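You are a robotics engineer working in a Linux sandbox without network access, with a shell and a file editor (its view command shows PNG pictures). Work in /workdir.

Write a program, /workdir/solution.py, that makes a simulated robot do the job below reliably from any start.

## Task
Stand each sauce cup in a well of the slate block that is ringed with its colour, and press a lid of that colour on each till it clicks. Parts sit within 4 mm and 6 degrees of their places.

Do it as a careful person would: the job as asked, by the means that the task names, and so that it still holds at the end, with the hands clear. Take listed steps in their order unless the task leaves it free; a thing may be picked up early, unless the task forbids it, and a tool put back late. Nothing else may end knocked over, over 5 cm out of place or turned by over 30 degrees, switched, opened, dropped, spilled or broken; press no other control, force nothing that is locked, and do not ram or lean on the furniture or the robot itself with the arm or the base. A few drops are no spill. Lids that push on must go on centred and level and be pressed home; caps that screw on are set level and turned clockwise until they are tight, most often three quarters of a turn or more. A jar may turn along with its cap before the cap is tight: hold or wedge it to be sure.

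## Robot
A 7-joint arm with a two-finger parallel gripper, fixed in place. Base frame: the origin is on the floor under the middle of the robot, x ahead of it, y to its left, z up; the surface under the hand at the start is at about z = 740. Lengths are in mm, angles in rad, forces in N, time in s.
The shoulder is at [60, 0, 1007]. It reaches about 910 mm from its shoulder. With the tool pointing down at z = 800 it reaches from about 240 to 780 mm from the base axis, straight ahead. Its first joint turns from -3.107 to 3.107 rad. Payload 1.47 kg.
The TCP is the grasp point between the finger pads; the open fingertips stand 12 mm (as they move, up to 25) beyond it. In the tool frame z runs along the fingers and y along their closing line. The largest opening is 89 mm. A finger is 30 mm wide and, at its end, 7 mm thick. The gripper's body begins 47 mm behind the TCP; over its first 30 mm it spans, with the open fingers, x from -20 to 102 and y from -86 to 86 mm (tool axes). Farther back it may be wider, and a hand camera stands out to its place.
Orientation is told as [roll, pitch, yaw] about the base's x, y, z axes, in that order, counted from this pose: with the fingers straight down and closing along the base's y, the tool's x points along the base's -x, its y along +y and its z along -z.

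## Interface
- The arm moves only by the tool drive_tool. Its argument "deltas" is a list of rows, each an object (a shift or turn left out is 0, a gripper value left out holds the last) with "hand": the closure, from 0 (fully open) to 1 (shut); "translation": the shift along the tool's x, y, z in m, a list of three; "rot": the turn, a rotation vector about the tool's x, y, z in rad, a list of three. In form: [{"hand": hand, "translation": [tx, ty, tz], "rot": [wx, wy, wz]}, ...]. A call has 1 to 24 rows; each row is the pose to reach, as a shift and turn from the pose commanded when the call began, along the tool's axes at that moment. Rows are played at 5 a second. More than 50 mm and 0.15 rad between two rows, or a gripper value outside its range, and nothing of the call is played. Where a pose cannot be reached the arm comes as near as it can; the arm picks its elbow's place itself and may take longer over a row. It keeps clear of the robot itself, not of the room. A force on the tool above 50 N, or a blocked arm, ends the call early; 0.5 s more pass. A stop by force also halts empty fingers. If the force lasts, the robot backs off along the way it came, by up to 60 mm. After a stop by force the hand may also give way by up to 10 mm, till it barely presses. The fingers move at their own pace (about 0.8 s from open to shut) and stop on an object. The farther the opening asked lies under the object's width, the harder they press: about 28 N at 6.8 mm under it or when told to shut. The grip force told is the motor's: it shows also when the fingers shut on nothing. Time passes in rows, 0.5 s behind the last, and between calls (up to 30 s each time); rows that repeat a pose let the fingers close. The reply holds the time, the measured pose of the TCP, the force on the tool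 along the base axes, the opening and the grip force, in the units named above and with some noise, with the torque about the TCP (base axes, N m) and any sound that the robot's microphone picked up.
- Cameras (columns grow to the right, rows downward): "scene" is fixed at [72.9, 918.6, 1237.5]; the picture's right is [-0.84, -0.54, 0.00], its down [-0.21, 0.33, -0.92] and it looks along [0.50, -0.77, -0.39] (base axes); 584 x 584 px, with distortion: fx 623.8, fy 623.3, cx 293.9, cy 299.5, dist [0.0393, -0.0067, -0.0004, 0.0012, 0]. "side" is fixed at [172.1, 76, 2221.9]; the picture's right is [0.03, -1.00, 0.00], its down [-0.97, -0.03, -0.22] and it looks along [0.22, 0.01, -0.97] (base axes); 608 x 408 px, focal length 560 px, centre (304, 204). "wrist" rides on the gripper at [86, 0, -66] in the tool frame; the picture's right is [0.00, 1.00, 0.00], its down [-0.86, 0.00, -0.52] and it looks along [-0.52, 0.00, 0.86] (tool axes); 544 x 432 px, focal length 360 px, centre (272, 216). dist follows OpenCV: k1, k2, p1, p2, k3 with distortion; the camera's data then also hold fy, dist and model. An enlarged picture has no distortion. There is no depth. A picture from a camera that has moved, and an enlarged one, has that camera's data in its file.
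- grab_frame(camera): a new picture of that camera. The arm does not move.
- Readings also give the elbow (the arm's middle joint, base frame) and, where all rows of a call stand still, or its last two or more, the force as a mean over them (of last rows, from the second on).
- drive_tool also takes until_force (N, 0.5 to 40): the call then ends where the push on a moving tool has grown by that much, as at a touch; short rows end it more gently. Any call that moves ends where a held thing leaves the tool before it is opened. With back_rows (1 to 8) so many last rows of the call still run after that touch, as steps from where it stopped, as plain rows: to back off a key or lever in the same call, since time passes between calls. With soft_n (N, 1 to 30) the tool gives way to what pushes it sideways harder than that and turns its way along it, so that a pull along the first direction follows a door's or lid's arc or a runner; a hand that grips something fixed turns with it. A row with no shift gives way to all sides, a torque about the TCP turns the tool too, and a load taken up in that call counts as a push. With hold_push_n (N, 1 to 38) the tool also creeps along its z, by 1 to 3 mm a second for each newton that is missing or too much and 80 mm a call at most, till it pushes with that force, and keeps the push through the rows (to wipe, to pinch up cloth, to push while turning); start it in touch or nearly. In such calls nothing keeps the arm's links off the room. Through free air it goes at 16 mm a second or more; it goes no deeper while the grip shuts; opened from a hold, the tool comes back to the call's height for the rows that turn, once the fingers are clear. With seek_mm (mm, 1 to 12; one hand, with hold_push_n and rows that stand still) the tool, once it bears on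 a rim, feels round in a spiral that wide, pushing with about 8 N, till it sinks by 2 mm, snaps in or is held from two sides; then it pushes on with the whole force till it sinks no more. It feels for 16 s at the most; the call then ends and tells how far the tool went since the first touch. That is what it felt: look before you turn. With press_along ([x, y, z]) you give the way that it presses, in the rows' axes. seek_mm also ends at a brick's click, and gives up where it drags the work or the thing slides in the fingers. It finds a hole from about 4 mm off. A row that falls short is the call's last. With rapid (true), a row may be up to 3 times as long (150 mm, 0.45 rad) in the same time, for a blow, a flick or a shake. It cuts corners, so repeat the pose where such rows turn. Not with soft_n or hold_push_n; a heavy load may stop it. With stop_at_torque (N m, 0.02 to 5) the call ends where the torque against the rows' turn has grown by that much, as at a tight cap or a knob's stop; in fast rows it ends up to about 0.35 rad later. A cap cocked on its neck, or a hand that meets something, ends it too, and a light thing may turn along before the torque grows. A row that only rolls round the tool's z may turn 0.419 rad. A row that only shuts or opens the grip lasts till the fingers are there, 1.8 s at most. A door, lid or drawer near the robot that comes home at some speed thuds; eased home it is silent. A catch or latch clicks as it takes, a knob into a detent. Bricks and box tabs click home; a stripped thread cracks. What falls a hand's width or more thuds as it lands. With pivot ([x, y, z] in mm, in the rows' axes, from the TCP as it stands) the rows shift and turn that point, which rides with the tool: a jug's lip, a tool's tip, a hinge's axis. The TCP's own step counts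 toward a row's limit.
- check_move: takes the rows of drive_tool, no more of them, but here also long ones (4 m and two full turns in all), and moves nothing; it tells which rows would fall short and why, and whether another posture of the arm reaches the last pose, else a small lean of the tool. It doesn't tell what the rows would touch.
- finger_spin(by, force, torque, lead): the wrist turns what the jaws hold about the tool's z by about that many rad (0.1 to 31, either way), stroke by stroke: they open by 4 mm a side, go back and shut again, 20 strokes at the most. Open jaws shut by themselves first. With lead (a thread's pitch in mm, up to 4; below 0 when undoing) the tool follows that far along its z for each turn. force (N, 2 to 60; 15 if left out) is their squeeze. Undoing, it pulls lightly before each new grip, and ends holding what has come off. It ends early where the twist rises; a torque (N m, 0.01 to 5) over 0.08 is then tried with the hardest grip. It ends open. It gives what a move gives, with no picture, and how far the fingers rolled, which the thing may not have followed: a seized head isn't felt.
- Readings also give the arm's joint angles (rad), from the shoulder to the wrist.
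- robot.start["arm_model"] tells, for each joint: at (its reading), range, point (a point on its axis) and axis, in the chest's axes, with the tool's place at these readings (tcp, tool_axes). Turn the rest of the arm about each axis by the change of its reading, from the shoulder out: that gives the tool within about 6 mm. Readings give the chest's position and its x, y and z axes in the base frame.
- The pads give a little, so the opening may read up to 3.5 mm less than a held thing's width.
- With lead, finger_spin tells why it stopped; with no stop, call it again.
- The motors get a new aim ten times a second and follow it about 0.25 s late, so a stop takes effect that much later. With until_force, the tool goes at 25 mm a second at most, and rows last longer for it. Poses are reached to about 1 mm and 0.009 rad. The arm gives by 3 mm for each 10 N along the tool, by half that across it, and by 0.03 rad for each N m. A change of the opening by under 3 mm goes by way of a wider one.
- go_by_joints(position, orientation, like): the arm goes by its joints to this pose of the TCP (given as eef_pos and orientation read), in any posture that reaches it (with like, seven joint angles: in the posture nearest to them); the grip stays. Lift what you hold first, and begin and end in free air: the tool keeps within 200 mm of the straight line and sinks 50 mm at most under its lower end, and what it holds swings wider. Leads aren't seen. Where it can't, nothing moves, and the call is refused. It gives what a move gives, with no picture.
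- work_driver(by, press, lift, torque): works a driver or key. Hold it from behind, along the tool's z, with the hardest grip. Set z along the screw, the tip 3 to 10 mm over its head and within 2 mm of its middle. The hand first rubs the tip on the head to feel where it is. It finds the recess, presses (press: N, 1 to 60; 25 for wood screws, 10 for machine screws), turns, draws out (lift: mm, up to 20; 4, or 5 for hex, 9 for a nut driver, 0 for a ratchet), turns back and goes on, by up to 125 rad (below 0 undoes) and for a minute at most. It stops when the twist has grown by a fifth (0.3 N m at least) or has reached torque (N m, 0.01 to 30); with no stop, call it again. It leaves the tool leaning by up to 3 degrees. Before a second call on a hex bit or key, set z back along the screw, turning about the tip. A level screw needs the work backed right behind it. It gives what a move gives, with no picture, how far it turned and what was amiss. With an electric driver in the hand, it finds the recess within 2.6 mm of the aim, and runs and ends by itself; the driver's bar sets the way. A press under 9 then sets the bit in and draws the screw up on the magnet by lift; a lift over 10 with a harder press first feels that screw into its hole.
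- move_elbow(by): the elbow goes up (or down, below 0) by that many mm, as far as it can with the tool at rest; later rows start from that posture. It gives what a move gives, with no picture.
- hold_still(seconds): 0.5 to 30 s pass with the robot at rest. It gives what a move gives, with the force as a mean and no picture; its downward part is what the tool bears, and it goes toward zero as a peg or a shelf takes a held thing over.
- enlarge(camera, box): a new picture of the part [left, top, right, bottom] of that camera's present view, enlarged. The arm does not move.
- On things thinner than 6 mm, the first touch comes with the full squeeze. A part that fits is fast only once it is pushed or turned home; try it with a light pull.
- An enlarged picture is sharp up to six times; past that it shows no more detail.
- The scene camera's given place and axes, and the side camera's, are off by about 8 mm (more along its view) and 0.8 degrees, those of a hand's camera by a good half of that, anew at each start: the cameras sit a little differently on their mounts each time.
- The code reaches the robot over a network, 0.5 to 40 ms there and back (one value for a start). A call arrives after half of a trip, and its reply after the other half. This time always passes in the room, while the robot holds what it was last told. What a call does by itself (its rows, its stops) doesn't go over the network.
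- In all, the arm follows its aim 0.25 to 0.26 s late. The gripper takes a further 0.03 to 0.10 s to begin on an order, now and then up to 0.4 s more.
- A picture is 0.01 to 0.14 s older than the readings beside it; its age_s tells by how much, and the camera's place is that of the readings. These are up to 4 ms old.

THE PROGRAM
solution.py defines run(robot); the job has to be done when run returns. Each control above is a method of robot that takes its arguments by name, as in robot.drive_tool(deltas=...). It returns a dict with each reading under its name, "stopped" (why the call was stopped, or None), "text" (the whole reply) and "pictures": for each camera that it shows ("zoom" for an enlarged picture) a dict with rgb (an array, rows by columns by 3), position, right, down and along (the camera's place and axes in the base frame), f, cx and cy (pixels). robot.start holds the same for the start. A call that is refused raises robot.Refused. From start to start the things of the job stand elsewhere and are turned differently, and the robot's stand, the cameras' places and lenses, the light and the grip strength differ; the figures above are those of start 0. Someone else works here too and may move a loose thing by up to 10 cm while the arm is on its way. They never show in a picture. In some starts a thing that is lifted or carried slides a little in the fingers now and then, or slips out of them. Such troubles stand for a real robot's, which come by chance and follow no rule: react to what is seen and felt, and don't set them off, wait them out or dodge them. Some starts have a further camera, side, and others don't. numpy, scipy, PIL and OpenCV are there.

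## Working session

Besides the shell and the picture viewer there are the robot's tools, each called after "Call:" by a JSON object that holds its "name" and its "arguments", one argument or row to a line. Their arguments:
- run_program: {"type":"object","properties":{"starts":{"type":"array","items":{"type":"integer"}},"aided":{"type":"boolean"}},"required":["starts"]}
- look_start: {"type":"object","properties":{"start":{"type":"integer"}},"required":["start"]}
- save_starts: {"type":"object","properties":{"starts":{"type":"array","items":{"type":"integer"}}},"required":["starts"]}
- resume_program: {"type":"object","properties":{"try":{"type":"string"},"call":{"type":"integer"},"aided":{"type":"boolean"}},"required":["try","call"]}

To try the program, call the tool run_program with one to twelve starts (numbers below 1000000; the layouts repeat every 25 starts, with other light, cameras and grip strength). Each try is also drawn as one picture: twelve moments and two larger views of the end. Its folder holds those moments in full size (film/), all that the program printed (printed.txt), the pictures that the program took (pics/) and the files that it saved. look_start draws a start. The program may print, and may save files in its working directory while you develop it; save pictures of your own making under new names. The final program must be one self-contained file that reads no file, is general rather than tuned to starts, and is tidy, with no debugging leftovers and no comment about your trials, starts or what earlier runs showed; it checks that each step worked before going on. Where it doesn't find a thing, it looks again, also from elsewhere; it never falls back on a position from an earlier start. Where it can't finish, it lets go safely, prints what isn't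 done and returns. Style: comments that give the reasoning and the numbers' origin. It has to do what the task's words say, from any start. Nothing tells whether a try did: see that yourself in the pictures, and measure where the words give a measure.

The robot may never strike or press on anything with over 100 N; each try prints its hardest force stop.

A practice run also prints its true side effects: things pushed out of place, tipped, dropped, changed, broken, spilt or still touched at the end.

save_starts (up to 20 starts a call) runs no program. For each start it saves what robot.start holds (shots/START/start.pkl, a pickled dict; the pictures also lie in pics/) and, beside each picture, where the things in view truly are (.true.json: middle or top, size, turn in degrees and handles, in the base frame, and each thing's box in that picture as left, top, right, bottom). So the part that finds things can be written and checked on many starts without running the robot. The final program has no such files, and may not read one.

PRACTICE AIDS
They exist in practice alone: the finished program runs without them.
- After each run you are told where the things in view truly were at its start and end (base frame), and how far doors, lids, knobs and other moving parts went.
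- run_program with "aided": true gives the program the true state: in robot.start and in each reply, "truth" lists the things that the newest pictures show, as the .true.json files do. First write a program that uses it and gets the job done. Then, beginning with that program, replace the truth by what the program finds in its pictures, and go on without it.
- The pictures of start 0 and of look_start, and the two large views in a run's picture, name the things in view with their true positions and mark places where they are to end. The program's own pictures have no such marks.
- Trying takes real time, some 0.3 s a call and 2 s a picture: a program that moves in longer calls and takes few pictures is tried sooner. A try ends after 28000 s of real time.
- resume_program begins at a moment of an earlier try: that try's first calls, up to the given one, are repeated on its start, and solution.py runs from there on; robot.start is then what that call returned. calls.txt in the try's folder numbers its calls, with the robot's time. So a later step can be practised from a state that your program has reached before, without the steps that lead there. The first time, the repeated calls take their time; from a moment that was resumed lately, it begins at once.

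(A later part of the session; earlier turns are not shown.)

View /workdir/dev/m.png

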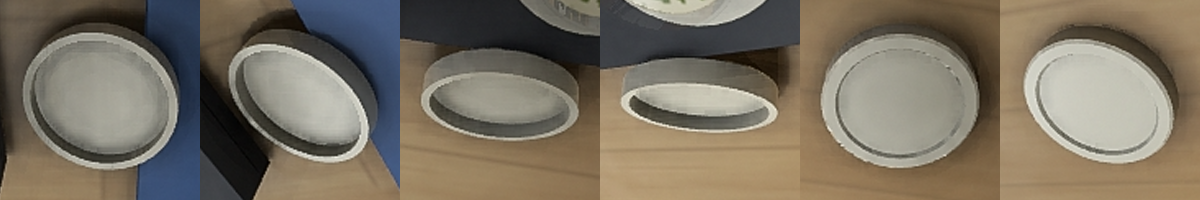

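```bash
cd /workdir && wc -l src/*.py && cat dev/build.sh && cat src/p6_job.py
```

```text
  344 src/p1_geom.py
  403 src/p2_vision.py
  220 src/p3_parts.py
  157 src/p4_scene.py
  162 src/p5_plan.py
  473 src/p6_job.py
 1759 total
#!/bin/sh
# dev/build.sh [final|inject]
cd /workdir; cat src/p[1-9]*.py > solution.py
[ "$1" = final ] || cat dev/wrap.py >> solution.py
[ "$1" = inject ] && cat dev/inject.py >> solution.py
python3 -c "import solution" && echo built $1; rm -rf __pycache__


# --------------------------------------------------------------------------- the job

MOST_SETBACKS = 16      # in the whole job
MOST_FRUITLESS = 9      # turns in a row with nothing placed; a fallen cup may take four
CLOSE_LOOK = 215.0      # camera to part: about as near as the fingers keep clear of the table
BLOCK_LOOK = 290.0      # camera to block: about as near as the whole block stays in the picture
CARRY_SHIFT = 25.0      # half the top speed, since the cups are open
TOUCH = 4.0             # ten times the noise of the force reading
GIVE = 0.3              # mm for each newton along the tool, from the robot's description
SNAP_PUSH = 16.0        # lids click at 11 to 13 N; the pads begin to slide at about 15 N
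FIRM_PUSH = 25.0        # twice what a lid needs
SEEK_WIDTH, SEEK_PUSH = 2.5, 13.0       # a spiral wider than the cup's play would tip the cup
MOST_SLANT = 0.72       # a part held more aslant hides the block from the camera


class Job:
    def __init__(self, robot):
        self.robot = robot
        self.arm = Arm(robot)
        self.scene = Scene()
        self.planner = Planner(self.arm, self.scene)
        self.mount_error = level_pose()
        self.wood = None
        self.held = None        # the part in the fingers, with its pose in the tool's axes
        self.tried = []         # the places of the parts and seats tried so far
        self.surveys = self.setbacks = 0

    # ---- moving

    def load(self):
        """The points that ride with the tool."""
        points = hand_points(round(self.arm.opening))
        return points if self.held is None else np.vstack([points, self.held.skin])

    def carried(self):
        """The held part where it is now."""
        return self.held._replace(pose=self.arm.pose.then(self.held.pose))

    def check_hold(self):
        """Pads give by up to 3.5 mm; with less opening than that, the part has gone."""
        if self.held is not None and self.arm.opening < 2 * RADIUS[self.held.kind] - 8:
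            part, self.held = self.carried(), None
            below = level_pose(*part.middle[:2], self.scene.table)
            self.scene.loose.append(part._replace(pose=below))      # the first place to look
            raise Stuck(f"the {part} is not in the fingers")

    def go(self, *way, **options):
        if self.held is not None:
            options.setdefault("shift", CARRY_SHIFT)
        if not self.arm.move(*way, **options):
            why = self.arm.stopped
            self.arm.rest()
            self.check_hold()
            raise Stuck(f"the arm was stopped: {why}")
        self.check_hold()

    def feel(self, goal, force, shift):
        """Creeps toward the goal by so much a row; tells whether something stopped it."""
        stopped = not self.arm.move(goal, shift=shift, until_force=force)
        self.check_hold()
        return stopped

    def rise(self):
        hover = self.planner.hover(self.arm.pose, self.load())
        if length(hover.pos - self.arm.pose.pos) > 4:
            self.go(hover, shift=15)

    def unwind(self):
        """Rows leave the elbow wherever it drifts to; this puts it back, high up near the robot."""
        arm = self.arm
        home = arm.polar(arm.bearing(arm.pose.pos), 400, self.scene.table + 300)
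        # A move by the joints may stray, so all but its last hand's length is done in rows.
        with suppress(Stuck):
            if length(arm.pose.pos - home) > 130:
                self.go(*self.planner.way_to(arm.compose(home, np.zeros(3), 0), self.load()) or [])
            if length(arm.pose.pos - home) < 130:
                arm.unwind(home)

    def let_go(self, opening):
        part, self.held = self.carried(), None
        self.arm.grip(opening)
        return part

    # ---- looking

    def look(self):
        """A picture is up to 0.14 s older than its pose, so the arm comes to rest first."""
        self.arm.rest()
        picture = self.robot.grab_frame(camera="wrist")["pictures"]["wrist"]
        view = View(picture, self.arm.pose, self.arm.opening, self.mount_error, self.wood)
        self.scene.mask_leaflet(view)
        return view

    def go_and_look(self, way):
        """Empty fingers open wide on the way, out of the picture."""
        self.go(*way, opening=None if self.held else FULL_OPENING)
        return self.look()

    def look_at(self, target, distance, twists=(None, None)):
        """Views of the target from several sides."""
        views = []
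        for twist in twists:
            way = self.planner.to_see(target, distance, self.load(), views[-1:], twist)
            if way:
                views.append(self.go_and_look(way))
        if not views:
            raise Stuck("no pose in reach shows the place")
        return views

    def look_at_block(self, **options):
        return self.look_at(self.scene.block.outer(UP * RING_HEIGHT), BLOCK_LOOK, **options)

    def survey(self):
        """Views of the whole table from 500 mm over it, on a far and a near arc.

        The tool stays above the leaflet's top. Every other survey looks from between the
        stations of the last, and from lower down.
        """
        arm, other = self.arm, self.surveys % 2
        self.surveys += 1
        self.unwind()
        far = (55, 33, 11, -11, -33, -55) if other else (42, 21, 0, -21, -42)
        near = (-54, -18, 18, 54) if other else (-36, 0, 36)
        stations = [(b, 490, 42) for b in far] + [(b, 410, 24) for b in near]
        side = 1 if arm.pose.pos[1] > 0 else -1
        views = []
        for degrees, reach, lean in stations:
            bearing = side * np.radians(degrees)
            pos = arm.polar(bearing, reach, self.scene.table + 390 - 60 * other)
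            pose = arm.compose(pos, turn(UP * bearing) @ [0, -np.radians(lean), 0], 0)
            way = self.planner.way_to(pose, self.load())
            if way:
                views.append(self.go_and_look(way))
        if not views:
            raise Stuck("the arm cannot get up over the table")
        return views

    def get_to_know(self):
        """Calibrates the camera and finds everything on the table."""
        scene, views = self.scene, []
        while (scene.block is None or scene.leaflet is None) and self.surveys < 2:
            views = self.survey()
            self.wood = wood_tone(views)
            for view in views:
                view.wood = self.wood
            scene.block = find_block(views, scene.table)
            scene.leaflet = scene.leaflet or find_leaflet(views, scene.table)
        if scene.block is None:
            raise Stuck("the slate block is not to be seen")
        close = self.look_at_block(twists=(1.8, 0.6, -0.6, -1.8))
        self.mount_error, (scene.block, score) = calibrate(views + close, scene.block)
        if score < SURE:
            raise Stuck("the camera cannot be calibrated on the block")
        scene.table = scene.block.pos[2]
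        scene.rings = ring_colours(close, scene.block)
        scene.leaflet = find_leaflet(views, scene.table) or scene.leaflet
        for view in views:
            scene.mask_leaflet(view)
        scene.tabletop = find_tabletop(views, scene.table, scene.tabletop)
        scene.boards = find_boards(views, scene.table)
        scene.take_stock(views)

    def look_round(self):
        """A later survey, which also finds the block if it has been moved."""
        scene, views = self.scene, self.survey()
        if not (scene.track_block(views) or scene.refind_block(views)):
            raise Stuck("the slate block is not to be seen")
        scene.tabletop = find_tabletop(views, scene.table, scene.tabletop)
        scene.boards = find_boards(views, scene.table)
        return views

    def search(self, kind):
        """The loose parts that wells wait for, nearest first. Lacking any, it surveys anew."""
        scene = self.scene
        # The last survey also follows up faint spots.
        for least in (None, CLEAR_SPOT, CLEAR_SPOT / 2):
            if least:
                scene.take_stock(self.look_round(), least)
            parts = [p for p in scene.loose if p.kind == kind and scene.open_wells(kind, p.colour)]
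            if parts:
                break
        return sorted(parts, key=lambda p: length(p.middle - self.arm.pose.pos))

    def inspect(self, guess):
        """Measures a part and its neighbours from close by. Gives None if it is not there."""
        self.scene.forget(guess)        # and for good, should no view of it be had
        views = self.look_at(guess.middle, CLOSE_LOOK)
        self.scene.loose.insert(0, guess)
        self.scene.take_stock(views)
        alike = [p for p in self.scene.loose
                 if str(p) == str(guess) and length(p.middle - guess.middle) < 45]
        return min(alike, key=lambda p: length(p.middle - guess.middle), default=None)

    def measure_held(self, view):
        """A part can slide along the pads and swing about the line between them."""
        tool, expected = view.tool, self.carried()
        freedom = {"doubt": (4, 1, 4, 0.03, 0.08, 0.03), "axes": tool.rot}
        part, score = best_fit([view], [expected], **freedom)
        if score < 0.7:
            kind, colour, pose = expected
            hinge = pose.outer(UP * GRIP_HEIGHT[kind])
            guesses = [part_at(kind, colour, hinge + tool.rot @ [x, 0, z], GRIP_HEIGHT[kind],
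                               turn(tool.rot[:, 1] * pitch) @ pose.axis)
                       for x, z in ((0, 0), (-7, 0), (7, 0), (0, 7))
                       for pitch in (0, -0.25, 0.25, -0.55, 0.55, -0.9, 0.9)]
            other, other_score = best_fit([view], guesses, **freedom)
            if other_score > score + 0.05:
                part, score = other, other_score
        if score < LIKELY:
            raise Stuck(f"the {expected} cannot be made out in the fingers")
        self.held = part._replace(pose=tool.inverse().then(part.pose))

    def measure_seated(self, views, kind, well):
        """Tells whether the views show such a part in its place, and notes just where."""
        part, score = self.scene.fit_seated(views, kind, self.scene.rings[well], well)
        seated = score > LIKELY and self.scene.sits_in(part, well)
        if seated and kind == "cup":
            self.scene.note_placed(part, well)
        return seated

    # ---- handling

    def confirm(self, part):
        """The part as a new picture shows it; someone may have moved it since the last."""
        seen, score = best_fit([self.look()], [part], doubt=(3, 3, 0.5, 0.02, 0.02, 0.02))
        if score < LIKELY or length(seen.middle - part.middle) > 4:
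            raise Stuck(f"the {part} is no longer where it was")
        return seen

    def pick(self, part):
        hold = self.planner.to_grip(part)
        if hold is None:
            raise Stuck(f"the fingers cannot get at the {part}")
        self.go(*hold.way, opening=hold.opening)
        # Three stages, since each takes out the error of the one before.
        self.go(hold.hover)
        self.confirm(part)
        for gap, shift in ((12, 5), (0, 3)):
            goal = hold.pose.shifted(unit(hold.hover.pos - hold.pose.pos) * gap)
            if self.feel(goal, TOUCH, shift):
                raise Stuck(f"the fingers met something on the way to the {part}")
        seen = self.confirm(part)
        self.arm.grip(0)
        self.scene.forget(part)
        in_hand = self.arm.pose.inverse().then(seen.pose)
        centring = [0, -in_hand.outer(UP * GRIP_HEIGHT[part.kind])[1], 0]
        self.held = part._replace(pose=in_hand.shifted(centring))
        self.check_hold()
        self.rise()

    def aim(self, well):
        """Brings the held part over its place, and there measures it and the block.

        Gives the hold at which the part will be home.
        """
        scene, kind = self.scene, self.held.kind
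        for _ in range(5):
            hold = self.planner.to_put(self.held, scene.seat(kind, well))
            if hold is None:
                raise Stuck(f"the {self.held} cannot be put in place as it is held")
            self.go(*hold.way)
            view = self.look()
            self.check_hold()
            self.measure_held(view)
            if not scene.track_block([view.without([self.carried()])]):
                self.set_down()
                self.look_round()
                raise Stuck("the block is no longer where it was")
            now = self.carried().pose
            seat = Pose(scene.seat(kind, well).pos, turn(swing(now.axis, UP)) @ now.rot)
            home = seat.then(self.held.pose.inverse())
            # A larger correction is planned, and measured, anew.
            if (length(home.pos - hold.pose.pos) < 4
                    and length(turn_between(home.rot, hold.pose.rot)) < 0.1):
                return hold._replace(pose=home)
        raise Stuck(f"the {self.held} does not come to rest over its place")

    def insert(self, well):
        """Lowers the held part into its place till it touches, and gives the hold there.

        What misses stops on a rim, short of home by nearly the whole depth that it should go
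        in. The tapered cups have 4 mm of play for that, but a lid has only 1 mm, which is
        about the arm's accuracy: it may have to feel its way.
        """
        arm, kind = self.arm, self.held.kind
        depth = WELL_DEPTH if kind == "cup" else LID_OVERLAP
        for _ in range(2):
            hold = self.aim(well)
            nearly_home = hold.pose.pos[2] + 3
            arm.sounds.clear()
            touched = any(self.feel(hold.pose.shifted(UP * gap), TOUCH, shift)
                          for gap, shift in ((depth + 12, 5), (depth + 3, 3), (-5, 1.2)))
            if kind == "lid" and touched and not self.clicked() and arm.pose.pos[2] > nearly_home:
                arm.seek(SEEK_WIDTH, SEEK_PUSH)
            if self.clicked() or touched and arm.pose.pos[2] < nearly_home:
                return hold
            self.rise()
        part = self.held
        self.set_down()
        # Something may have fallen into the well or onto the cup.
        self.scene.placed.pop(("cup", well), None)
        self.inspect(Part("cup", part.colour, self.scene.seat("cup", well)))
        raise Stuck(f"the {part} does not go into its place")

    def clicked(self):
        return any("snap" in sound or "click" in sound for sound in self.arm.sounds)

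    def stand_cup(self, well):
        hold = self.insert(well)
        cup = self.let_go(hold.opening)
        self.scene.loose.append(cup)
        self.rise()
        if not self.measure_seated([self.look()], "cup", well):
            raise Stuck(f"the {cup} does not sit in its well")
        self.scene.forget(cup)

    def press_lid(self, well):
        """A lid let go on the rim would cock, so it is pushed home while still held."""
        hold = self.insert(well)
        if not self.clicked():
            self.feel(self.arm.pose.shifted(-UP * (2 + GIVE * SNAP_PUSH)), SNAP_PUSH, 1)
        lid = self.let_go(hold.opening)
        self.scene.loose.append(lid)
        self.rise()
        if not self.clicked() and self.measure_seated([self.look()], "lid", well):
            self.press_with_fingertips(well)
        if not self.clicked():
            raise Stuck(f"the {lid} does not click")
        self.scene.forget(lid)
        self.scene.note_placed(lid, well)

    def press_with_fingertips(self, well):
        """For a grip too weak to push a lid home: the shut fingers press on its middle."""
        arm, planner, points = self.arm, self.planner, hand_points(0)
        top = self.scene.seat("lid", well).pos + UP * (HEIGHT["lid"] + tip_length(0))
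        outward, leaflet = turn(UP * arm.bearing(top)), self.scene.airspace()[1:]
        pose = min((arm.compose(top, outward @ [0, -lean, 0], twist)
                    for lean, twist in product((0, 0.15, 0.3), (0, -0.8, 0.8, -1.6, 1.6))),
                   key=lambda p: planner.strain(p) + 10 * (arm.room(p, points, leaflet) < 5))
        arm.grip(0)
        way = planner.way_to(planner.hover(pose, points), points, [pose])
        if way is None:
            raise Stuck("the fingertips cannot get at the lid")
        self.go(*way)
        self.feel(pose.shifted(UP * 5), TOUCH, 4)
        self.feel(pose.shifted(-UP * (3 + GIVE * FIRM_PUSH)), FIRM_PUSH, 1)
        self.rise()

    def set_down(self):
        """Puts the held part on a free spot, to be gripped anew.

        It is put upright if the hand can lean that far. If not, a cup is laid down with its
        mouth to one side, where the next hold can lean well over the mouth.
        """
        kind, colour, _ = self.held
        tilts = (0, LYING_TILT, -LYING_TILT) if kind == "cup" else (0,)
        for tilt, spot in product(tilts, self.planner.free_spots()[:12:3]):
            outward = unit((spot - self.arm.shoulder) * [1, 1, 0])
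            target = part_at(kind, colour, spot, HEIGHT[kind] / 2, turn(outward * tilt) @ UP)
            on_table = target.pose.shifted(UP * (spot[2] - target.skin[:, 2].min()))
            hold = self.planner.to_put(self.held, on_table)
            if hold:
                self.go(*hold.way)
                break
        self.lower_and_let_go()

    def lower_and_let_go(self):
        drop = self.carried().skin[:, 2].min() - self.scene.table
        start = self.arm.pose
        if not self.feel(start.shifted(-UP * (drop - 10)), TOUCH, 4):
            self.feel(start.shifted(-UP * (drop + 10)), TOUCH, 1.2)
        self.scene.loose.append(self.let_go(RELEASE_OPENING[self.held.kind]))
        self.rise()

    def recover(self):
        """Gets the hand empty and up in free air, wherever a step broke off."""
        for last_resort in (False, False, True):
            with suppress(Stuck):
                if self.held is not None and last_resort:
                    self.lower_and_let_go()
                self.rise()
                if self.held is not None:
                    self.set_down()
                return

    def review_block(self):
        """Looks the block over, and strikes off what is not in its place after all."""
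        scene = self.scene
        views = self.look_at_block()
        if not scene.track_block(views):
            self.look_round()
            views = self.look_at_block()
        for kind, well in list(scene.placed):
            covered = kind == "cup" and ("lid", well) in scene.placed
            if not (covered or self.measure_seated(views, kind, well)):
                closer = self.look_at(scene.placed_part(kind, well).face, CLOSE_LOOK)
                if not self.measure_seated(closer, kind, well):
                    scene.strike_off(kind, well)

    def choose(self, options, place_of):
        """The first of the options; one that was tried twice in vain lets the others go ahead."""
        def tries(option):
            return sum(length(place_of(option) - place) < 20 for place in self.tried)

        option = min(options, key=lambda option: tries(option) // 2)
        self.tried.append(place_of(option))
        return option

    def place_next(self, kind, candidates):
        """Places one of the candidates. What has fallen on the block is cleared away first."""
        scene = self.scene
        fallen = [p for p in scene.loose if scene.over_block(p.middle)]
        part = self.inspect(self.choose(fallen + candidates, lambda p: p.middle))
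        if part is None:
            return
        self.pick(part)
        wells = scene.open_wells(kind, part.colour) if part.kind == kind else []
        if not wells or angle_between(self.held.pose.axis, -UP) > MOST_SLANT:
            self.set_down()
            return
        # The farthest well first, so that later parts are not carried over it.
        wells.sort(key=lambda w: -length(scene.seat(kind, w).pos - part.middle))
        well = self.choose(wells, lambda w: scene.seat(kind, w).pos)
        (self.stand_cup if kind == "cup" else self.press_lid)(well)

    def place_all(self, kind):
        """Places the parts of one kind, for as long as that makes headway."""
        scene, fruitless = self.scene, 0
        while (scene.open_wells(kind)
               and fruitless < MOST_FRUITLESS and self.setbacks < MOST_SETBACKS):
            candidates = self.search(kind)
            if not candidates:
                return
            if fruitless or self.arm.is_wound():
                self.unwind()
            before = len(scene.placed)
            self.attempt(self.place_next, kind, candidates)
            fruitless = 0 if len(scene.placed) > before else fruitless + 1

    def attempt(self, step, *arguments):
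        try:
            step(*arguments)
        except Stuck as why:
            print(f"Setback: {why}.")
            self.setbacks += 1
            self.recover()

    def undone(self):
        if not self.scene.rings:
            return ["all cups and lids"]
        return [f"a {ring} {kind}" for kind in ("cup", "lid")
                for well, ring in enumerate(self.scene.rings)
                if (kind, well) not in self.scene.placed]

    def work(self):
        """All cups, then all lids, with a look at each result; again if something is amiss."""
        for _ in range(3):
            if not self.scene.rings:
                self.attempt(self.get_to_know)
            for kind in ("cup", "lid"):
                if self.scene.open_wells(kind):
                    self.attempt(self.place_all, kind)
                    self.attempt(self.review_block)


def run(robot):
    job = Job(robot)
    job.work()
    undone = job.undone()
    print("Not in place: " + ", ".join(undone) + "." if undone
          else "All cups stand in their wells, and all lids have clicked on.")
```

```bash
cd /workdir && cat src/p1_geom.py src/p3_parts.py
```

```text
"""Stand six sauce cups in the ringed wells of a slate block and snap their lids on.

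The hand camera does all the looking. It is first calibrated on the block's rings. Each
part is then measured from close by, gripped in a pose that is in reach and clear of its
neighbours, measured again in the fingers, and set down by touch. Every step is checked by
sight, touch or sound, and one that failed is done again from a fresh look.

Lengths are in mm, angles in rad and forces in N, in the robot's base frame.
"""
from collections import namedtuple
from contextlib import suppress
from copy import copy
from functools import cached_property, lru_cache, partial
from itertools import islice, product
from operator import itemgetter

import cv2
import numpy as np
from scipy.ndimage import gaussian_filter1d, minimum_filter1d
from scipy.spatial.transform import Rotation

# Sizes of the things, as measured with the calibrated camera, the jaws and by touch.
BLOCK_SIZE = (250.0, 170.0, 28.0)
WELL_PITCH = 82.0
WELL_DEPTH = 16.0
RING_RADII = (24.0, 33.0)
RING_HEIGHT = 28.6              # the rings stand a little proud of the slate
BOARD_SIZE = (250.0, 200.0, 8.0)
LEAFLET_SIZE = (193.0, 420.0, 265.0)    # depth of its foot, width, height
LEAFLET_SLOPE = 134.0           # how far the sheet's top lies behind its lower edge
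LEAFLET_PROP = 320.0            # the width of the prop behind the sheet
LEAFLET_FOOT = 4.0              # the thickness of the card that it stands on
RADIUS = {"cup": 24.5, "lid": 28.0}
HEIGHT = {"cup": 36.0, "lid": 9.5}
LID_OVERLAP = 6.0               # a lid that is home reaches this far under the cup's rim

# From the robot's description.
TABLE_GUESS = 740.0             # refined by the calibration
FULL_OPENING = 89.0
PAD_HALF_WIDTH = 15.0
TOOL_DOWN = np.diag([-1.0, 1.0, -1.0])
CAMERA_PLACE = np.array([86.0, 0.0, -66.0])
CAMERA_ALONG = np.array([-0.517, 0.0, 0.856])
ROWS_PER_CALL = 24
ROW_SHIFT, ROW_TURN = 42.0, 0.13        # a little under the limits, 50 mm and 0.15 rad

UP = np.array([0.0, 0.0, 1.0])


class Stuck(Exception):
    """A step cannot be done as things are; the message tells why."""


# --------------------------------------------------------------------------- geometry

def unit(v):
    v = np.asarray(v, float)
    return v / np.maximum(np.linalg.norm(v, axis=-1, keepdims=True), 1e-12)


def length(v):
    return float(np.linalg.norm(v))


def wrap(angle):
    return (angle + np.pi) % (2 * np.pi) - np.pi


def angle_between(a, b):
    return float(np.arccos(np.clip(unit(a) @ unit(b), -1, 1)))


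def turn(rotvec):
    return Rotation.from_rotvec(rotvec).as_matrix()


def turn_between(a, b):
    """The rotation vector, in a's axes, that takes the axes a to the axes b."""
    return Rotation.from_matrix(a.T @ b).as_rotvec()


def swing(a, b):
    """The rotation vector of the shortest turn from direction a to direction b."""
    axis = np.cross(a, b)
    if length(axis) < 1e-9:
        axis = np.cross(a, np.eye(3)[np.argmin(np.abs(a))])
    return unit(axis) * angle_between(a, b)


def circle(radius, height, count):
    angles = np.linspace(0, 2 * np.pi, count, endpoint=False)
    return np.c_[radius * np.cos(angles), radius * np.sin(angles), np.full(count, height)]


class Pose(namedtuple("Pose", "pos rot")):
    """A place and three axes (the columns of rot)."""

    def outer(self, points):
        return np.asarray(points) @ self.rot.T + self.pos

    def inner(self, points):
        return (np.asarray(points) - self.pos) @ self.rot

    def then(self, other):
        return Pose(self.outer(other.pos), self.rot @ other.rot)

    def inverse(self):
        return Pose(-self.pos @ self.rot, self.rot.T)

    def shifted(self, by):
        return Pose(self.pos + by, self.rot)

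    @property
    def axis(self):
        return self.rot[:, 2]


def level_pose(x=0.0, y=0.0, z=0.0, yaw=0.0):
    return Pose(np.array([x, y, z], float), turn(UP * yaw))


class Box(namedtuple("Box", "pose low high")):
    """An obstacle that spans low..high in the axes of its pose."""

    def distance(self, points):
        local = self.pose.inner(points)
        return _outside_by(np.maximum(np.subtract(self.low, local), local - self.high))


class Drum(namedtuple("Drum", "pose radius height")):
    """A cylindrical obstacle that stands on its pose."""

    def distance(self, points):
        x, y, z = self.pose.inner(points).T
        return _outside_by(np.c_[np.hypot(x, y) - self.radius, np.maximum(-z, z - self.height)])


def _outside_by(excess):
    """Signed distance from a solid, given how far each point exceeds each of its bounds."""
    return np.linalg.norm(np.maximum(excess, 0), axis=1) + np.minimum(excess.max(axis=1), 0)


def slab(pose, size, margin=0.0):
    """A box that stands on its pose, wider all round by the margin."""
    half_x, half_y = size[0] / 2 + margin, size[1] / 2 + margin
    return Box(pose, (-half_x, -half_y, -500.0), (half_x, half_y, size[2]))


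def clearance(points, obstacles):
    return min((float(o.distance(points).min()) for o in obstacles), default=np.inf)


def tip_length(opening):
    """How far the fingertips stand beyond the TCP.

    The fingers ride on 55 mm links, which gives the described 12 mm when they are open and
    25 mm at most, at an opening of 18 mm.
    """
    return np.sqrt(55.0 ** 2 - (opening / 2 - 9.0) ** 2) - 29.9


def finger_boxes(opening):
    """Fingertips, fingers and links as (low, high) corners in the tool frame."""
    gap, tip = opening / 2, tip_length(opening)
    boxes = []
    # Half width, inner and outer face from the pad, and extent behind the tip, from pictures.
    for half, inner, outer, front, back in ((15, 0, 7, 0, 12), (15, 0, 14, 12, 36),
                                            (15, 0, 26, 36, 58), (12, 10, 44, 62, 100)):
        boxes.append(((-half, gap + inner, tip - back), (half, gap + outer, tip - front)))
        boxes.append(((-half, -gap - outer, tip - back), (half, -gap - inner, tip - front)))
    return boxes


# The gripper's body in two steps, the box on its back, the wrist, the camera and its stalk.
BODY_BOXES = (((-26, -51, -80), (26, 51, -47)), ((-36, -51, -150), (36, 51, -80)),
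              ((-56, -25, -125), (-33, 25, -79)), ((-42, -50, -290), (42, 50, -150)),
              ((72, -15, -92), (104, 15, -52)), ((36, -6, -125), (72, 6, -80)))


def box_skin(low, high, spacing):
    """Points on the faces of a box."""
    ticks = [np.linspace(a, b, int(np.ceil((b - a) / spacing)) + 1) for a, b in zip(low, high)]
    grid = np.stack(np.meshgrid(*ticks), axis=-1).reshape(-1, 3)
    return grid[((grid == low) | (grid == high)).any(axis=1)]


@lru_cache(maxsize=None)
def hand_points(opening):
    """Points on the hand's surface, closer together on the fingers, which work near things."""
    return np.vstack([box_skin(*box, 10) for box in finger_boxes(opening)[:4]]
                     + [box_skin(*box, 16) for box in finger_boxes(opening)[4:]]
                     + [box_skin(*box, 26) for box in BODY_BOXES])


WRIST_BALL = 55 * unit(box_skin((-1, -1, -1), (1, 1, 1), 1))    # encloses the wrist joint


# --------------------------------------------------------------------------- the arm

class Arm:
    """Moves the tool through poses of the base frame and keeps the newest readings."""

    def __init__(self, robot):
        self.robot = robot
        self.sounds = []
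        self._read(robot.start)
        model = robot.start["arm_model"]
        point = np.array(model["point"])
        self.shoulder = point[1] + robot.start["chest position"]
        self.span = length(point[3] - point[1]) + length(point[4] - point[3])
        self.wrist_offset = length(np.cross(point[6] - point[4], model["axis"][6]))
        self.hand_length = abs((model["tcp"] - point[4]) @ model["axis"][6])

    def _read(self, reply):
        rot = Rotation.from_euler("xyz", reply["orientation"]).as_matrix() @ TOOL_DOWN
        self.pose = Pose(np.array(reply["eef_pos"], float), rot)
        self.opening = reply["opening"]
        self.joints = reply["joint angles"]
        self.stopped = reply["stopped"]
        if "heard" in reply:
            self.sounds.append(str(reply["heard"]))

    def wrist(self, pose):
        """The wrist joint lies behind the tool and off its axis, on the shoulder's side."""
        side = unit(pose.inner(self.shoulder)[:2])
        return pose.outer(np.r_[side * self.wrist_offset, -self.hand_length])

    def slack(self, pose):
        """How much of the arm's span from shoulder to wrist is left over at this pose."""
        return self.span - length(self.wrist(pose) - self.shoulder)

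    def room(self, pose, points, obstacles):
        """How far the wrist, and the points that ride with the tool, keep from the obstacles."""
        return clearance(np.vstack([pose.outer(points), self.wrist(pose) + WRIST_BALL]), obstacles)

    def bearing(self, pos):
        return np.arctan2(pos[1] - self.shoulder[1], pos[0] - self.shoulder[0])

    def polar(self, bearing, reach, z):
        """The place at that bearing and reach from the robot's axis."""
        return np.r_[self.shoulder[:2] + reach * np.array([np.cos(bearing), np.sin(bearing)]), z]

    def lean_and_twist(self, pose):
        """Splits the tool's turn into a lean from the vertical and a twist about its axis.

        With no twist the camera points away from the robot and the last joint is in the
        middle of its range; that joint reads about minus the twist.
        """
        lean = swing(-UP, pose.axis)
        level = turn(-lean) @ pose.rot
        return lean, wrap(np.arctan2(level[1, 0], level[0, 0]) - self.bearing(pose.pos))

    def compose(self, pos, lean, twist):
        yaw = twist + self.bearing(pos) + np.pi
        return Pose(np.asarray(pos, float), turn(lean) @ turn(UP * yaw) @ TOOL_DOWN)

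    def path(self, goals, shift=ROW_SHIFT):
        """Poses, one for each row, along straight lines through the goals.

        The twist is blended, not the shortest turn taken, so that the last joint never has
        to pass its end stop.
        """
        pos = self.pose.pos
        lean, twist = self.lean_and_twist(self.pose)
        twist = wrap(twist + self.joints[6]) - self.joints[6]
        poses = [self.pose]
        for goal in goals:
            goal_lean, goal_twist = self.lean_and_twist(goal)
            count = max(1, int(np.ceil(length(goal.pos - pos) / shift)))
            while True:
                leg = [self.compose(pos + (goal.pos - pos) * t, lean + (goal_lean - lean) * t,
                                    twist + (goal_twist - twist) * t)
                       for t in np.arange(1, count + 1) / count]
                worst = max(length(turn_between(a.rot, b.rot))
                            for a, b in zip(poses[-1:] + leg, leg))
                if worst <= ROW_TURN:
                    break
                count = int(np.ceil(count * worst / ROW_TURN))
            poses += leg
            pos, lean, twist = goal.pos, goal_lean, goal_twist
        return poses[1:]

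    def _rows(self, poses, opening=None):
        """Rows count from the measured pose, so each call also takes out the last one's error."""
        grip = {} if opening is None else {"hand": float(1 - opening / FULL_OPENING)}
        return [{"translation": (self.pose.inner(p.pos) / 1000).tolist(),
                 "rot": turn_between(self.pose.rot, p.rot).tolist(), **grip} for p in poses]

    def _call(self, control, **arguments):
        try:
            self._read(control(**arguments))
        except self.robot.Refused as refusal:
            raise Stuck(f"a move was refused: {refusal}") from refusal

    def play(self, poses, opening=None, **options):
        """Plays the poses; tells whether they ran to their end."""
        for first in range(0, len(poses), ROWS_PER_CALL):
            rows = self._rows(poses[first:first + ROWS_PER_CALL], opening)
            self._call(self.robot.drive_tool, deltas=rows, **options)
            if self.stopped:
                return False
        return True

    def move(self, *goals, shift=ROW_SHIFT, **options):
        return self.play(self.path(goals, shift), **options)

    def grip(self, opening):
        self.play([self.pose], opening)

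    def rest(self):
        self._read(self.robot.hold_still(seconds=0.5))

    def seek(self, width, push):
        """Bears down and feels round in a spiral till the held thing sinks in."""
        down = (-UP @ self.pose.rot).tolist()
        self.play([self.pose] * 3, seek_mm=width, hold_push_n=push, press_along=down)

    def is_wound(self):
        """As the elbow drifts aside, the first joint turns away from the tool, toward its stop.

        At the table's ends the stop is 2.3 rad away, and one part may take half of that.
        """
        return abs(self.joints[0] - self.bearing(self.wrist(self.pose))) > 0.8

    def unwind(self, pos):
        """Goes by the joints to point down at pos, with the elbow up and the wrist untwisted.

        In that posture the arm is farthest from the table and all joints from their stops.
        """
        bearing = self.bearing(pos)
        self._call(self.robot.go_by_joints, position=pos.tolist(),
                   orientation=[0.0, 0.0, float(wrap(bearing + np.pi))],
                   like=[float(bearing), -0.3, 0.0, 2.1, 0.0, 1.3, 0.0])

    def can_reach(self, goals):
        """Asks the robot whether it would get through the goals from where it is."""
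        poses = self.path(goals)
        stride = int(np.ceil(len(poses) / ROWS_PER_CALL))
        try:
            reply = self.robot.check_move(deltas=self._rows(poses[::-stride][::-1]))
        except self.robot.Refused:
            return False
        return "fall short" not in reply["text"]


# --------------------------------------------------------------------------- cups and lids

# Circles that show as edges, as (radius, height). A cup is clear: what shows is its sauce.
SAUCE_TOP, CUP_FOOT = (22.15, 29.4), (18.5, 1.2)
LID_TOP, LID_FOOT = (28.1, 8.4), (28.1, 0.2)
RECESS_TOP, RECESS_FOOT = (23.0, 9.5), (22.0, 7.7)
ENDS = {"cup": (CUP_FOOT, SAUCE_TOP), "lid": (LID_FOOT, LID_TOP)}
BOLD = {"cup": "all", "lid": "silhouette"}      # the edges that lie well apart
LYING_TILT = np.pi / 2 - np.arctan2(RADIUS["cup"] - CUP_FOOT[0], HEIGHT["cup"])


class Part(namedtuple("Part", "kind colour pose")):
    """A cup or a lid; its pose lies in the middle of its underside."""

    @property
    def middle(self):
        return self.pose.outer(UP * HEIGHT[self.kind] / 2)

    @property
    def face(self):
        """The middle of the sauce's or the lid's top."""
        return self.pose.outer(UP * ENDS[self.kind][1][1])

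    @property
    def tilt(self):
        return angle_between(self.pose.axis, UP)

    @property
    def solid(self):
        return Drum(self.pose, RADIUS[self.kind], HEIGHT[self.kind])

    @property
    def skin(self):
        """Points round its lower and upper edge."""
        return self.pose.outer(np.vstack([circle(ENDS[self.kind][0][0], 0, 24),
                                          circle(RADIUS[self.kind], HEIGHT[self.kind], 24)]))

    def matches(self, other, shift, tilt):
        """Tells whether the other is of its kind and posed like it, within the shift and tilt."""
        return (self.kind == other.kind and length(self.face - other.face) <= shift
                and angle_between(self.pose.axis, other.pose.axis) <= tilt)

    def overlaps(self, other):
        """Tells whether it reaches into the other by more than a fit may be off."""
        core = np.vstack([circle(14, z, 8) for z in np.arange(ENDS[self.kind][1][1], 4, -8)])
        same_place = length(self.middle - other.middle) < 0.8 * HEIGHT[self.kind]
        return (self.kind == other.kind and same_place
                or clearance(self.pose.outer(core), [other.solid]) < -2.5)

    def __str__(self):
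        return f"{self.colour} {self.kind}"


def part_outline(kind, detail, pose, view):
    """The edges of a part that are in sight: the two ends and the flanks of a cut cone.

    Edges that run close together mislead a wide search, so detail picks "face" (the top's
    edge), "silhouette" or "all".
    """
    foot, top = ENDS[kind]
    if detail == "face":
        return circle_edge(*top, 56)
    eye = pose.inner(view.pose.pos)
    flare = (top[0] - foot[0]) / (top[1] - foot[1])
    # The wall faces the eye within this angle on either side of the eye's bearing.
    cosine = (foot[0] + flare * (eye[2] - foot[1])) / max(length(eye[:2]), 1e-6)
    half_angle, bearing = np.arccos(np.clip(cosine, -1, 1)), np.arctan2(eye[1], eye[0])
    # Seen from above, the foot lies in the part's own shade and is given fewer points.
    foot_count = 20 if detail == "all" and unit(eye)[2] > 0.6 else 56
    edges = []
    for end, count, face_shows in ((foot, foot_count, eye[2] < foot[1]),
                                   (top, 56, eye[2] > top[1])):
        points, tangents = circle_edge(*end, count)
        wall_shows = np.abs(wrap(np.arctan2(points[:, 1], points[:, 0]) - bearing)) < half_angle
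        shows = wall_shows | face_shows if detail == "all" else wall_shows ^ face_shows
        edges.append((points[shows], tangents[shows]))
    if abs(cosine) < 0.6:
        for angle in (bearing - half_angle, bearing + half_angle):
            ends = [(r * np.cos(angle), r * np.sin(angle), z) for r, z in (foot, top)]
            edges.append(line_edges(ends, 1 + int((top[1] - foot[1]) * length(unit(eye)[:2]) / 4)))
    # From farther off, the recess's wall is narrower than a pixel.
    if detail == "all" and kind == "lid" and eye[2] > HEIGHT["lid"] and length(eye) < 360:
        edges += [circle_edge(*RECESS_TOP, 28), circle_edge(*RECESS_FOOT, 28)]
    return stack(edges)


def fit_part(views, part, detail, spreads, doubt=(10, 10, 4, 0.15, 0.15, 0.15), axes=np.eye(3)):
    """Fits a part to the views; gives its new self and the share of its outline that shows.

    It turns about the middle of its top face, whose place the pictures tell best.
    """
    pose, score = fit(views, partial(part_outline, part.kind, detail), part.pose, np.array(doubt),
                      spreads, Pose(part.face, axes))
    return part._replace(pose=pose), score


def best_fit(views, guesses, **freedom):
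    """Fits each guess roughly and then in detail; gives the winner and its score."""
    pixel = np.mean([length(v.pose.pos - guesses[0].face) / v.focal for v in views])
    rough = []
    for guess in guesses:
        # A pale wall takes on the table's hue and leaves the face to stand out; a deep
        # colour shows as a silhouette.
        for detail in (BOLD[guess.kind], "face"):
            part, _ = fit_part(views, guess, detail, (5, 3, 2), **freedom)
            if not any(part.matches(other, 0.7, 0.03) for other in rough):
                rough.append(part)
    finest = np.clip(pixel, 0.6, 1.5)
    return max((fit_part(views, part, "all", (1.5, 1.5, 1, finest, finest), **freedom)
                for part in rough), key=itemgetter(1))


def is_filled(views, part):
    """Tells whether the part's inside shows its colour; the ring of an empty well has edges too."""
    inside = np.vstack([centre + circle(10, 0, 12) for centre in (part.face, part.middle)])
    return any(view.share(part.colour, inside) > 0.45 for view in views)


def tilted_guesses(part, angle):
    """The part itself, and tipped by the angle to six sides about the middle of its face."""
    hinge = Pose(part.face, part.pose.rot)
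    on_hinge = hinge.inverse().then(part.pose)
    return [part] + [part._replace(pose=Pose(hinge.pos, hinge.rot @ turn(axis)).then(on_hinge))
                     for axis in circle(angle, 0, 6)]


def disc_scores(shares, seen, core, halo):
    """How much more of a colour there is within the radius core than in the band halo."""
    ticks = np.arange(-(halo[1] // PLAN_STEP), halo[1] // PLAN_STEP + 1) * PLAN_STEP
    radius = np.hypot(*np.meshgrid(ticks, ticks))
    means = []
    for area, least in ((radius < core, 0.7), ((radius > halo[0]) & (radius < halo[1]), 0.1)):
        kernel = np.float32(area / area.sum())
        in_sight = np.maximum(cv2.filter2D(seen, -1, kernel), least)
        means.append(cv2.filter2D(shares, -1, kernel) / in_sight)
    return means[0] - means[1]


def coloured_spots(views, z, least):
    """Where a part-sized patch of one of the colours stands out; as (colour, place)."""
    seen = np.minimum(sum(v.plan(v.open, z) for v in views), 1)
    # The core is smaller than a cup's face, and the halo lies beyond a lid or a ring.
    scores = np.array([disc_scores(mosaic(views, c, z), seen, 17, (34, 44)) for c in COLOURS])
    best = scores.max(axis=0)
    while True:
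        _, score, _, cell = cv2.minMaxLoc(best)
        if score < least:
            return
        colour = COLOURS[scores[:, cell[1], cell[0]].argmax()]
        yield colour, np.r_[PLAN_ORIGIN + np.array(cell) * PLAN_STEP, z]
        cv2.circle(best, cell, int(34 / PLAN_STEP), 0, -1)


def centre_of_patch(views, colour, place, radius, reach=20.0):
    """The middle of a level disc of that colour within reach of the place."""
    cells = int((reach + radius + 8) / PLAN_STEP)
    ticks = np.arange(-cells, cells + 1) * PLAN_STEP
    x, y = np.meshgrid(ticks, ticks)
    grid = place + np.dstack([x, y, 0 * x])
    pixels = [v.project(grid) for v in views]
    seen = sum(v.sample(v.open, p) for v, p in zip(views, pixels))
    shares = sum(v.sample(v.materials[colour], p) * v.sample(v.open, p)
                 for v, p in zip(views, pixels)) / np.maximum(seen, 0.5)
    scores = disc_scores(shares, np.minimum(seen, 1), radius, (radius, radius + 8))
    scores -= 0.02 * (np.hypot(x, y) / reach) ** 2 + (np.hypot(x, y) > reach)
    return grid.reshape(-1, 3)[scores.argmax()]


def part_at(kind, colour, point, height, axis=UP):
    """A part whose axis passes through the point at the given height over its underside."""
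    return Part(kind, colour, Pose(point - axis * height, turn(swing(UP, axis))))


def tumbled_guesses(views, kind, colour, place, table):
    """The likeliest poses of a part that lies or leans in any way near the place.

    Steps of 3 mm and 15 degrees leave no pose beyond the reach of a fit.
    """
    ticks = range(-27, 28, 3)
    middles = np.vstack([np.mean([v.on_level(place, table + height) for v in views], axis=0)
                         + list(product(ticks, ticks, [0])) for height in range(10, 66, 5)])
    centres = [v.project(middles)[:, None].astype(np.float32) for v in views]
    axes = np.vstack([circle(np.sin(tilt), np.cos(tilt), 1 + int(22 * np.sin(tilt)))
                      for tilt in np.linspace(0, LYING_TILT, 6)])
    guesses = []
    for axis in axes:
        pose, scores = part_at(kind, colour, place, HEIGHT[kind] / 2, axis).pose, 0
        for view, centre in zip(views, centres):
            points, tangents = (a[::2] for a in part_outline(kind, BOLD[kind], pose, view))
            rim, onward = (np.float32(view.project(pose.outer(q)) - view.project(place))
                           for q in (points, points + tangents))
            x, y = unit(onward - rim).T
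            slopes = view.sample(view.slopes, centre + rim).reshape(len(middles), -1)
            across = slopes @ np.float32(np.c_[y * y, -2 * x * y, x * x].ravel()) / len(rim)
            filling = view.sample(view.materials[colour], centre + 0.6 * rim[::3]).mean(axis=1)
            scores += across * np.minimum(filling, 0.6)
        guesses.append((scores.max(), middles[scores.argmax()], axis))
    return [part_at(kind, colour, middle, HEIGHT[kind] / 2, axis)
            for _, middle, axis in sorted(guesses, key=itemgetter(0))[-30:]]


def recognise(views, colour, place, table, expected):
    """Tells what makes a spot of colour; gives the part and its score.

    Most parts stand upright, so that is tried first. expected holds the fits of what should
    be there; a fit that agrees with one of them has the benefit of the doubt.
    """
    found = []
    for kind, (_, (radius, height)) in ENDS.items():
        level = table + height + BOARD_SIZE[2] / 2
        near = np.mean([v.on_level(place, level) for v in views], axis=0)
        face = centre_of_patch(views, colour, near, radius)
        found.append(best_fit(views, [part_at(kind, colour, face, height)]))
    if max(score for _, score in found) < GOOD:
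        for kind in ENDS:
            part, _ = best_fit(views, tumbled_guesses(views, kind, colour, place, table))
            found.append(best_fit(views, tilted_guesses(part, 0.2)))
    return max(((part, score + (SURE - LIKELY) * any(part.matches(e, 4, 0.1) for e, _ in expected))
                for part, score in found + expected), key=itemgetter(1))
```

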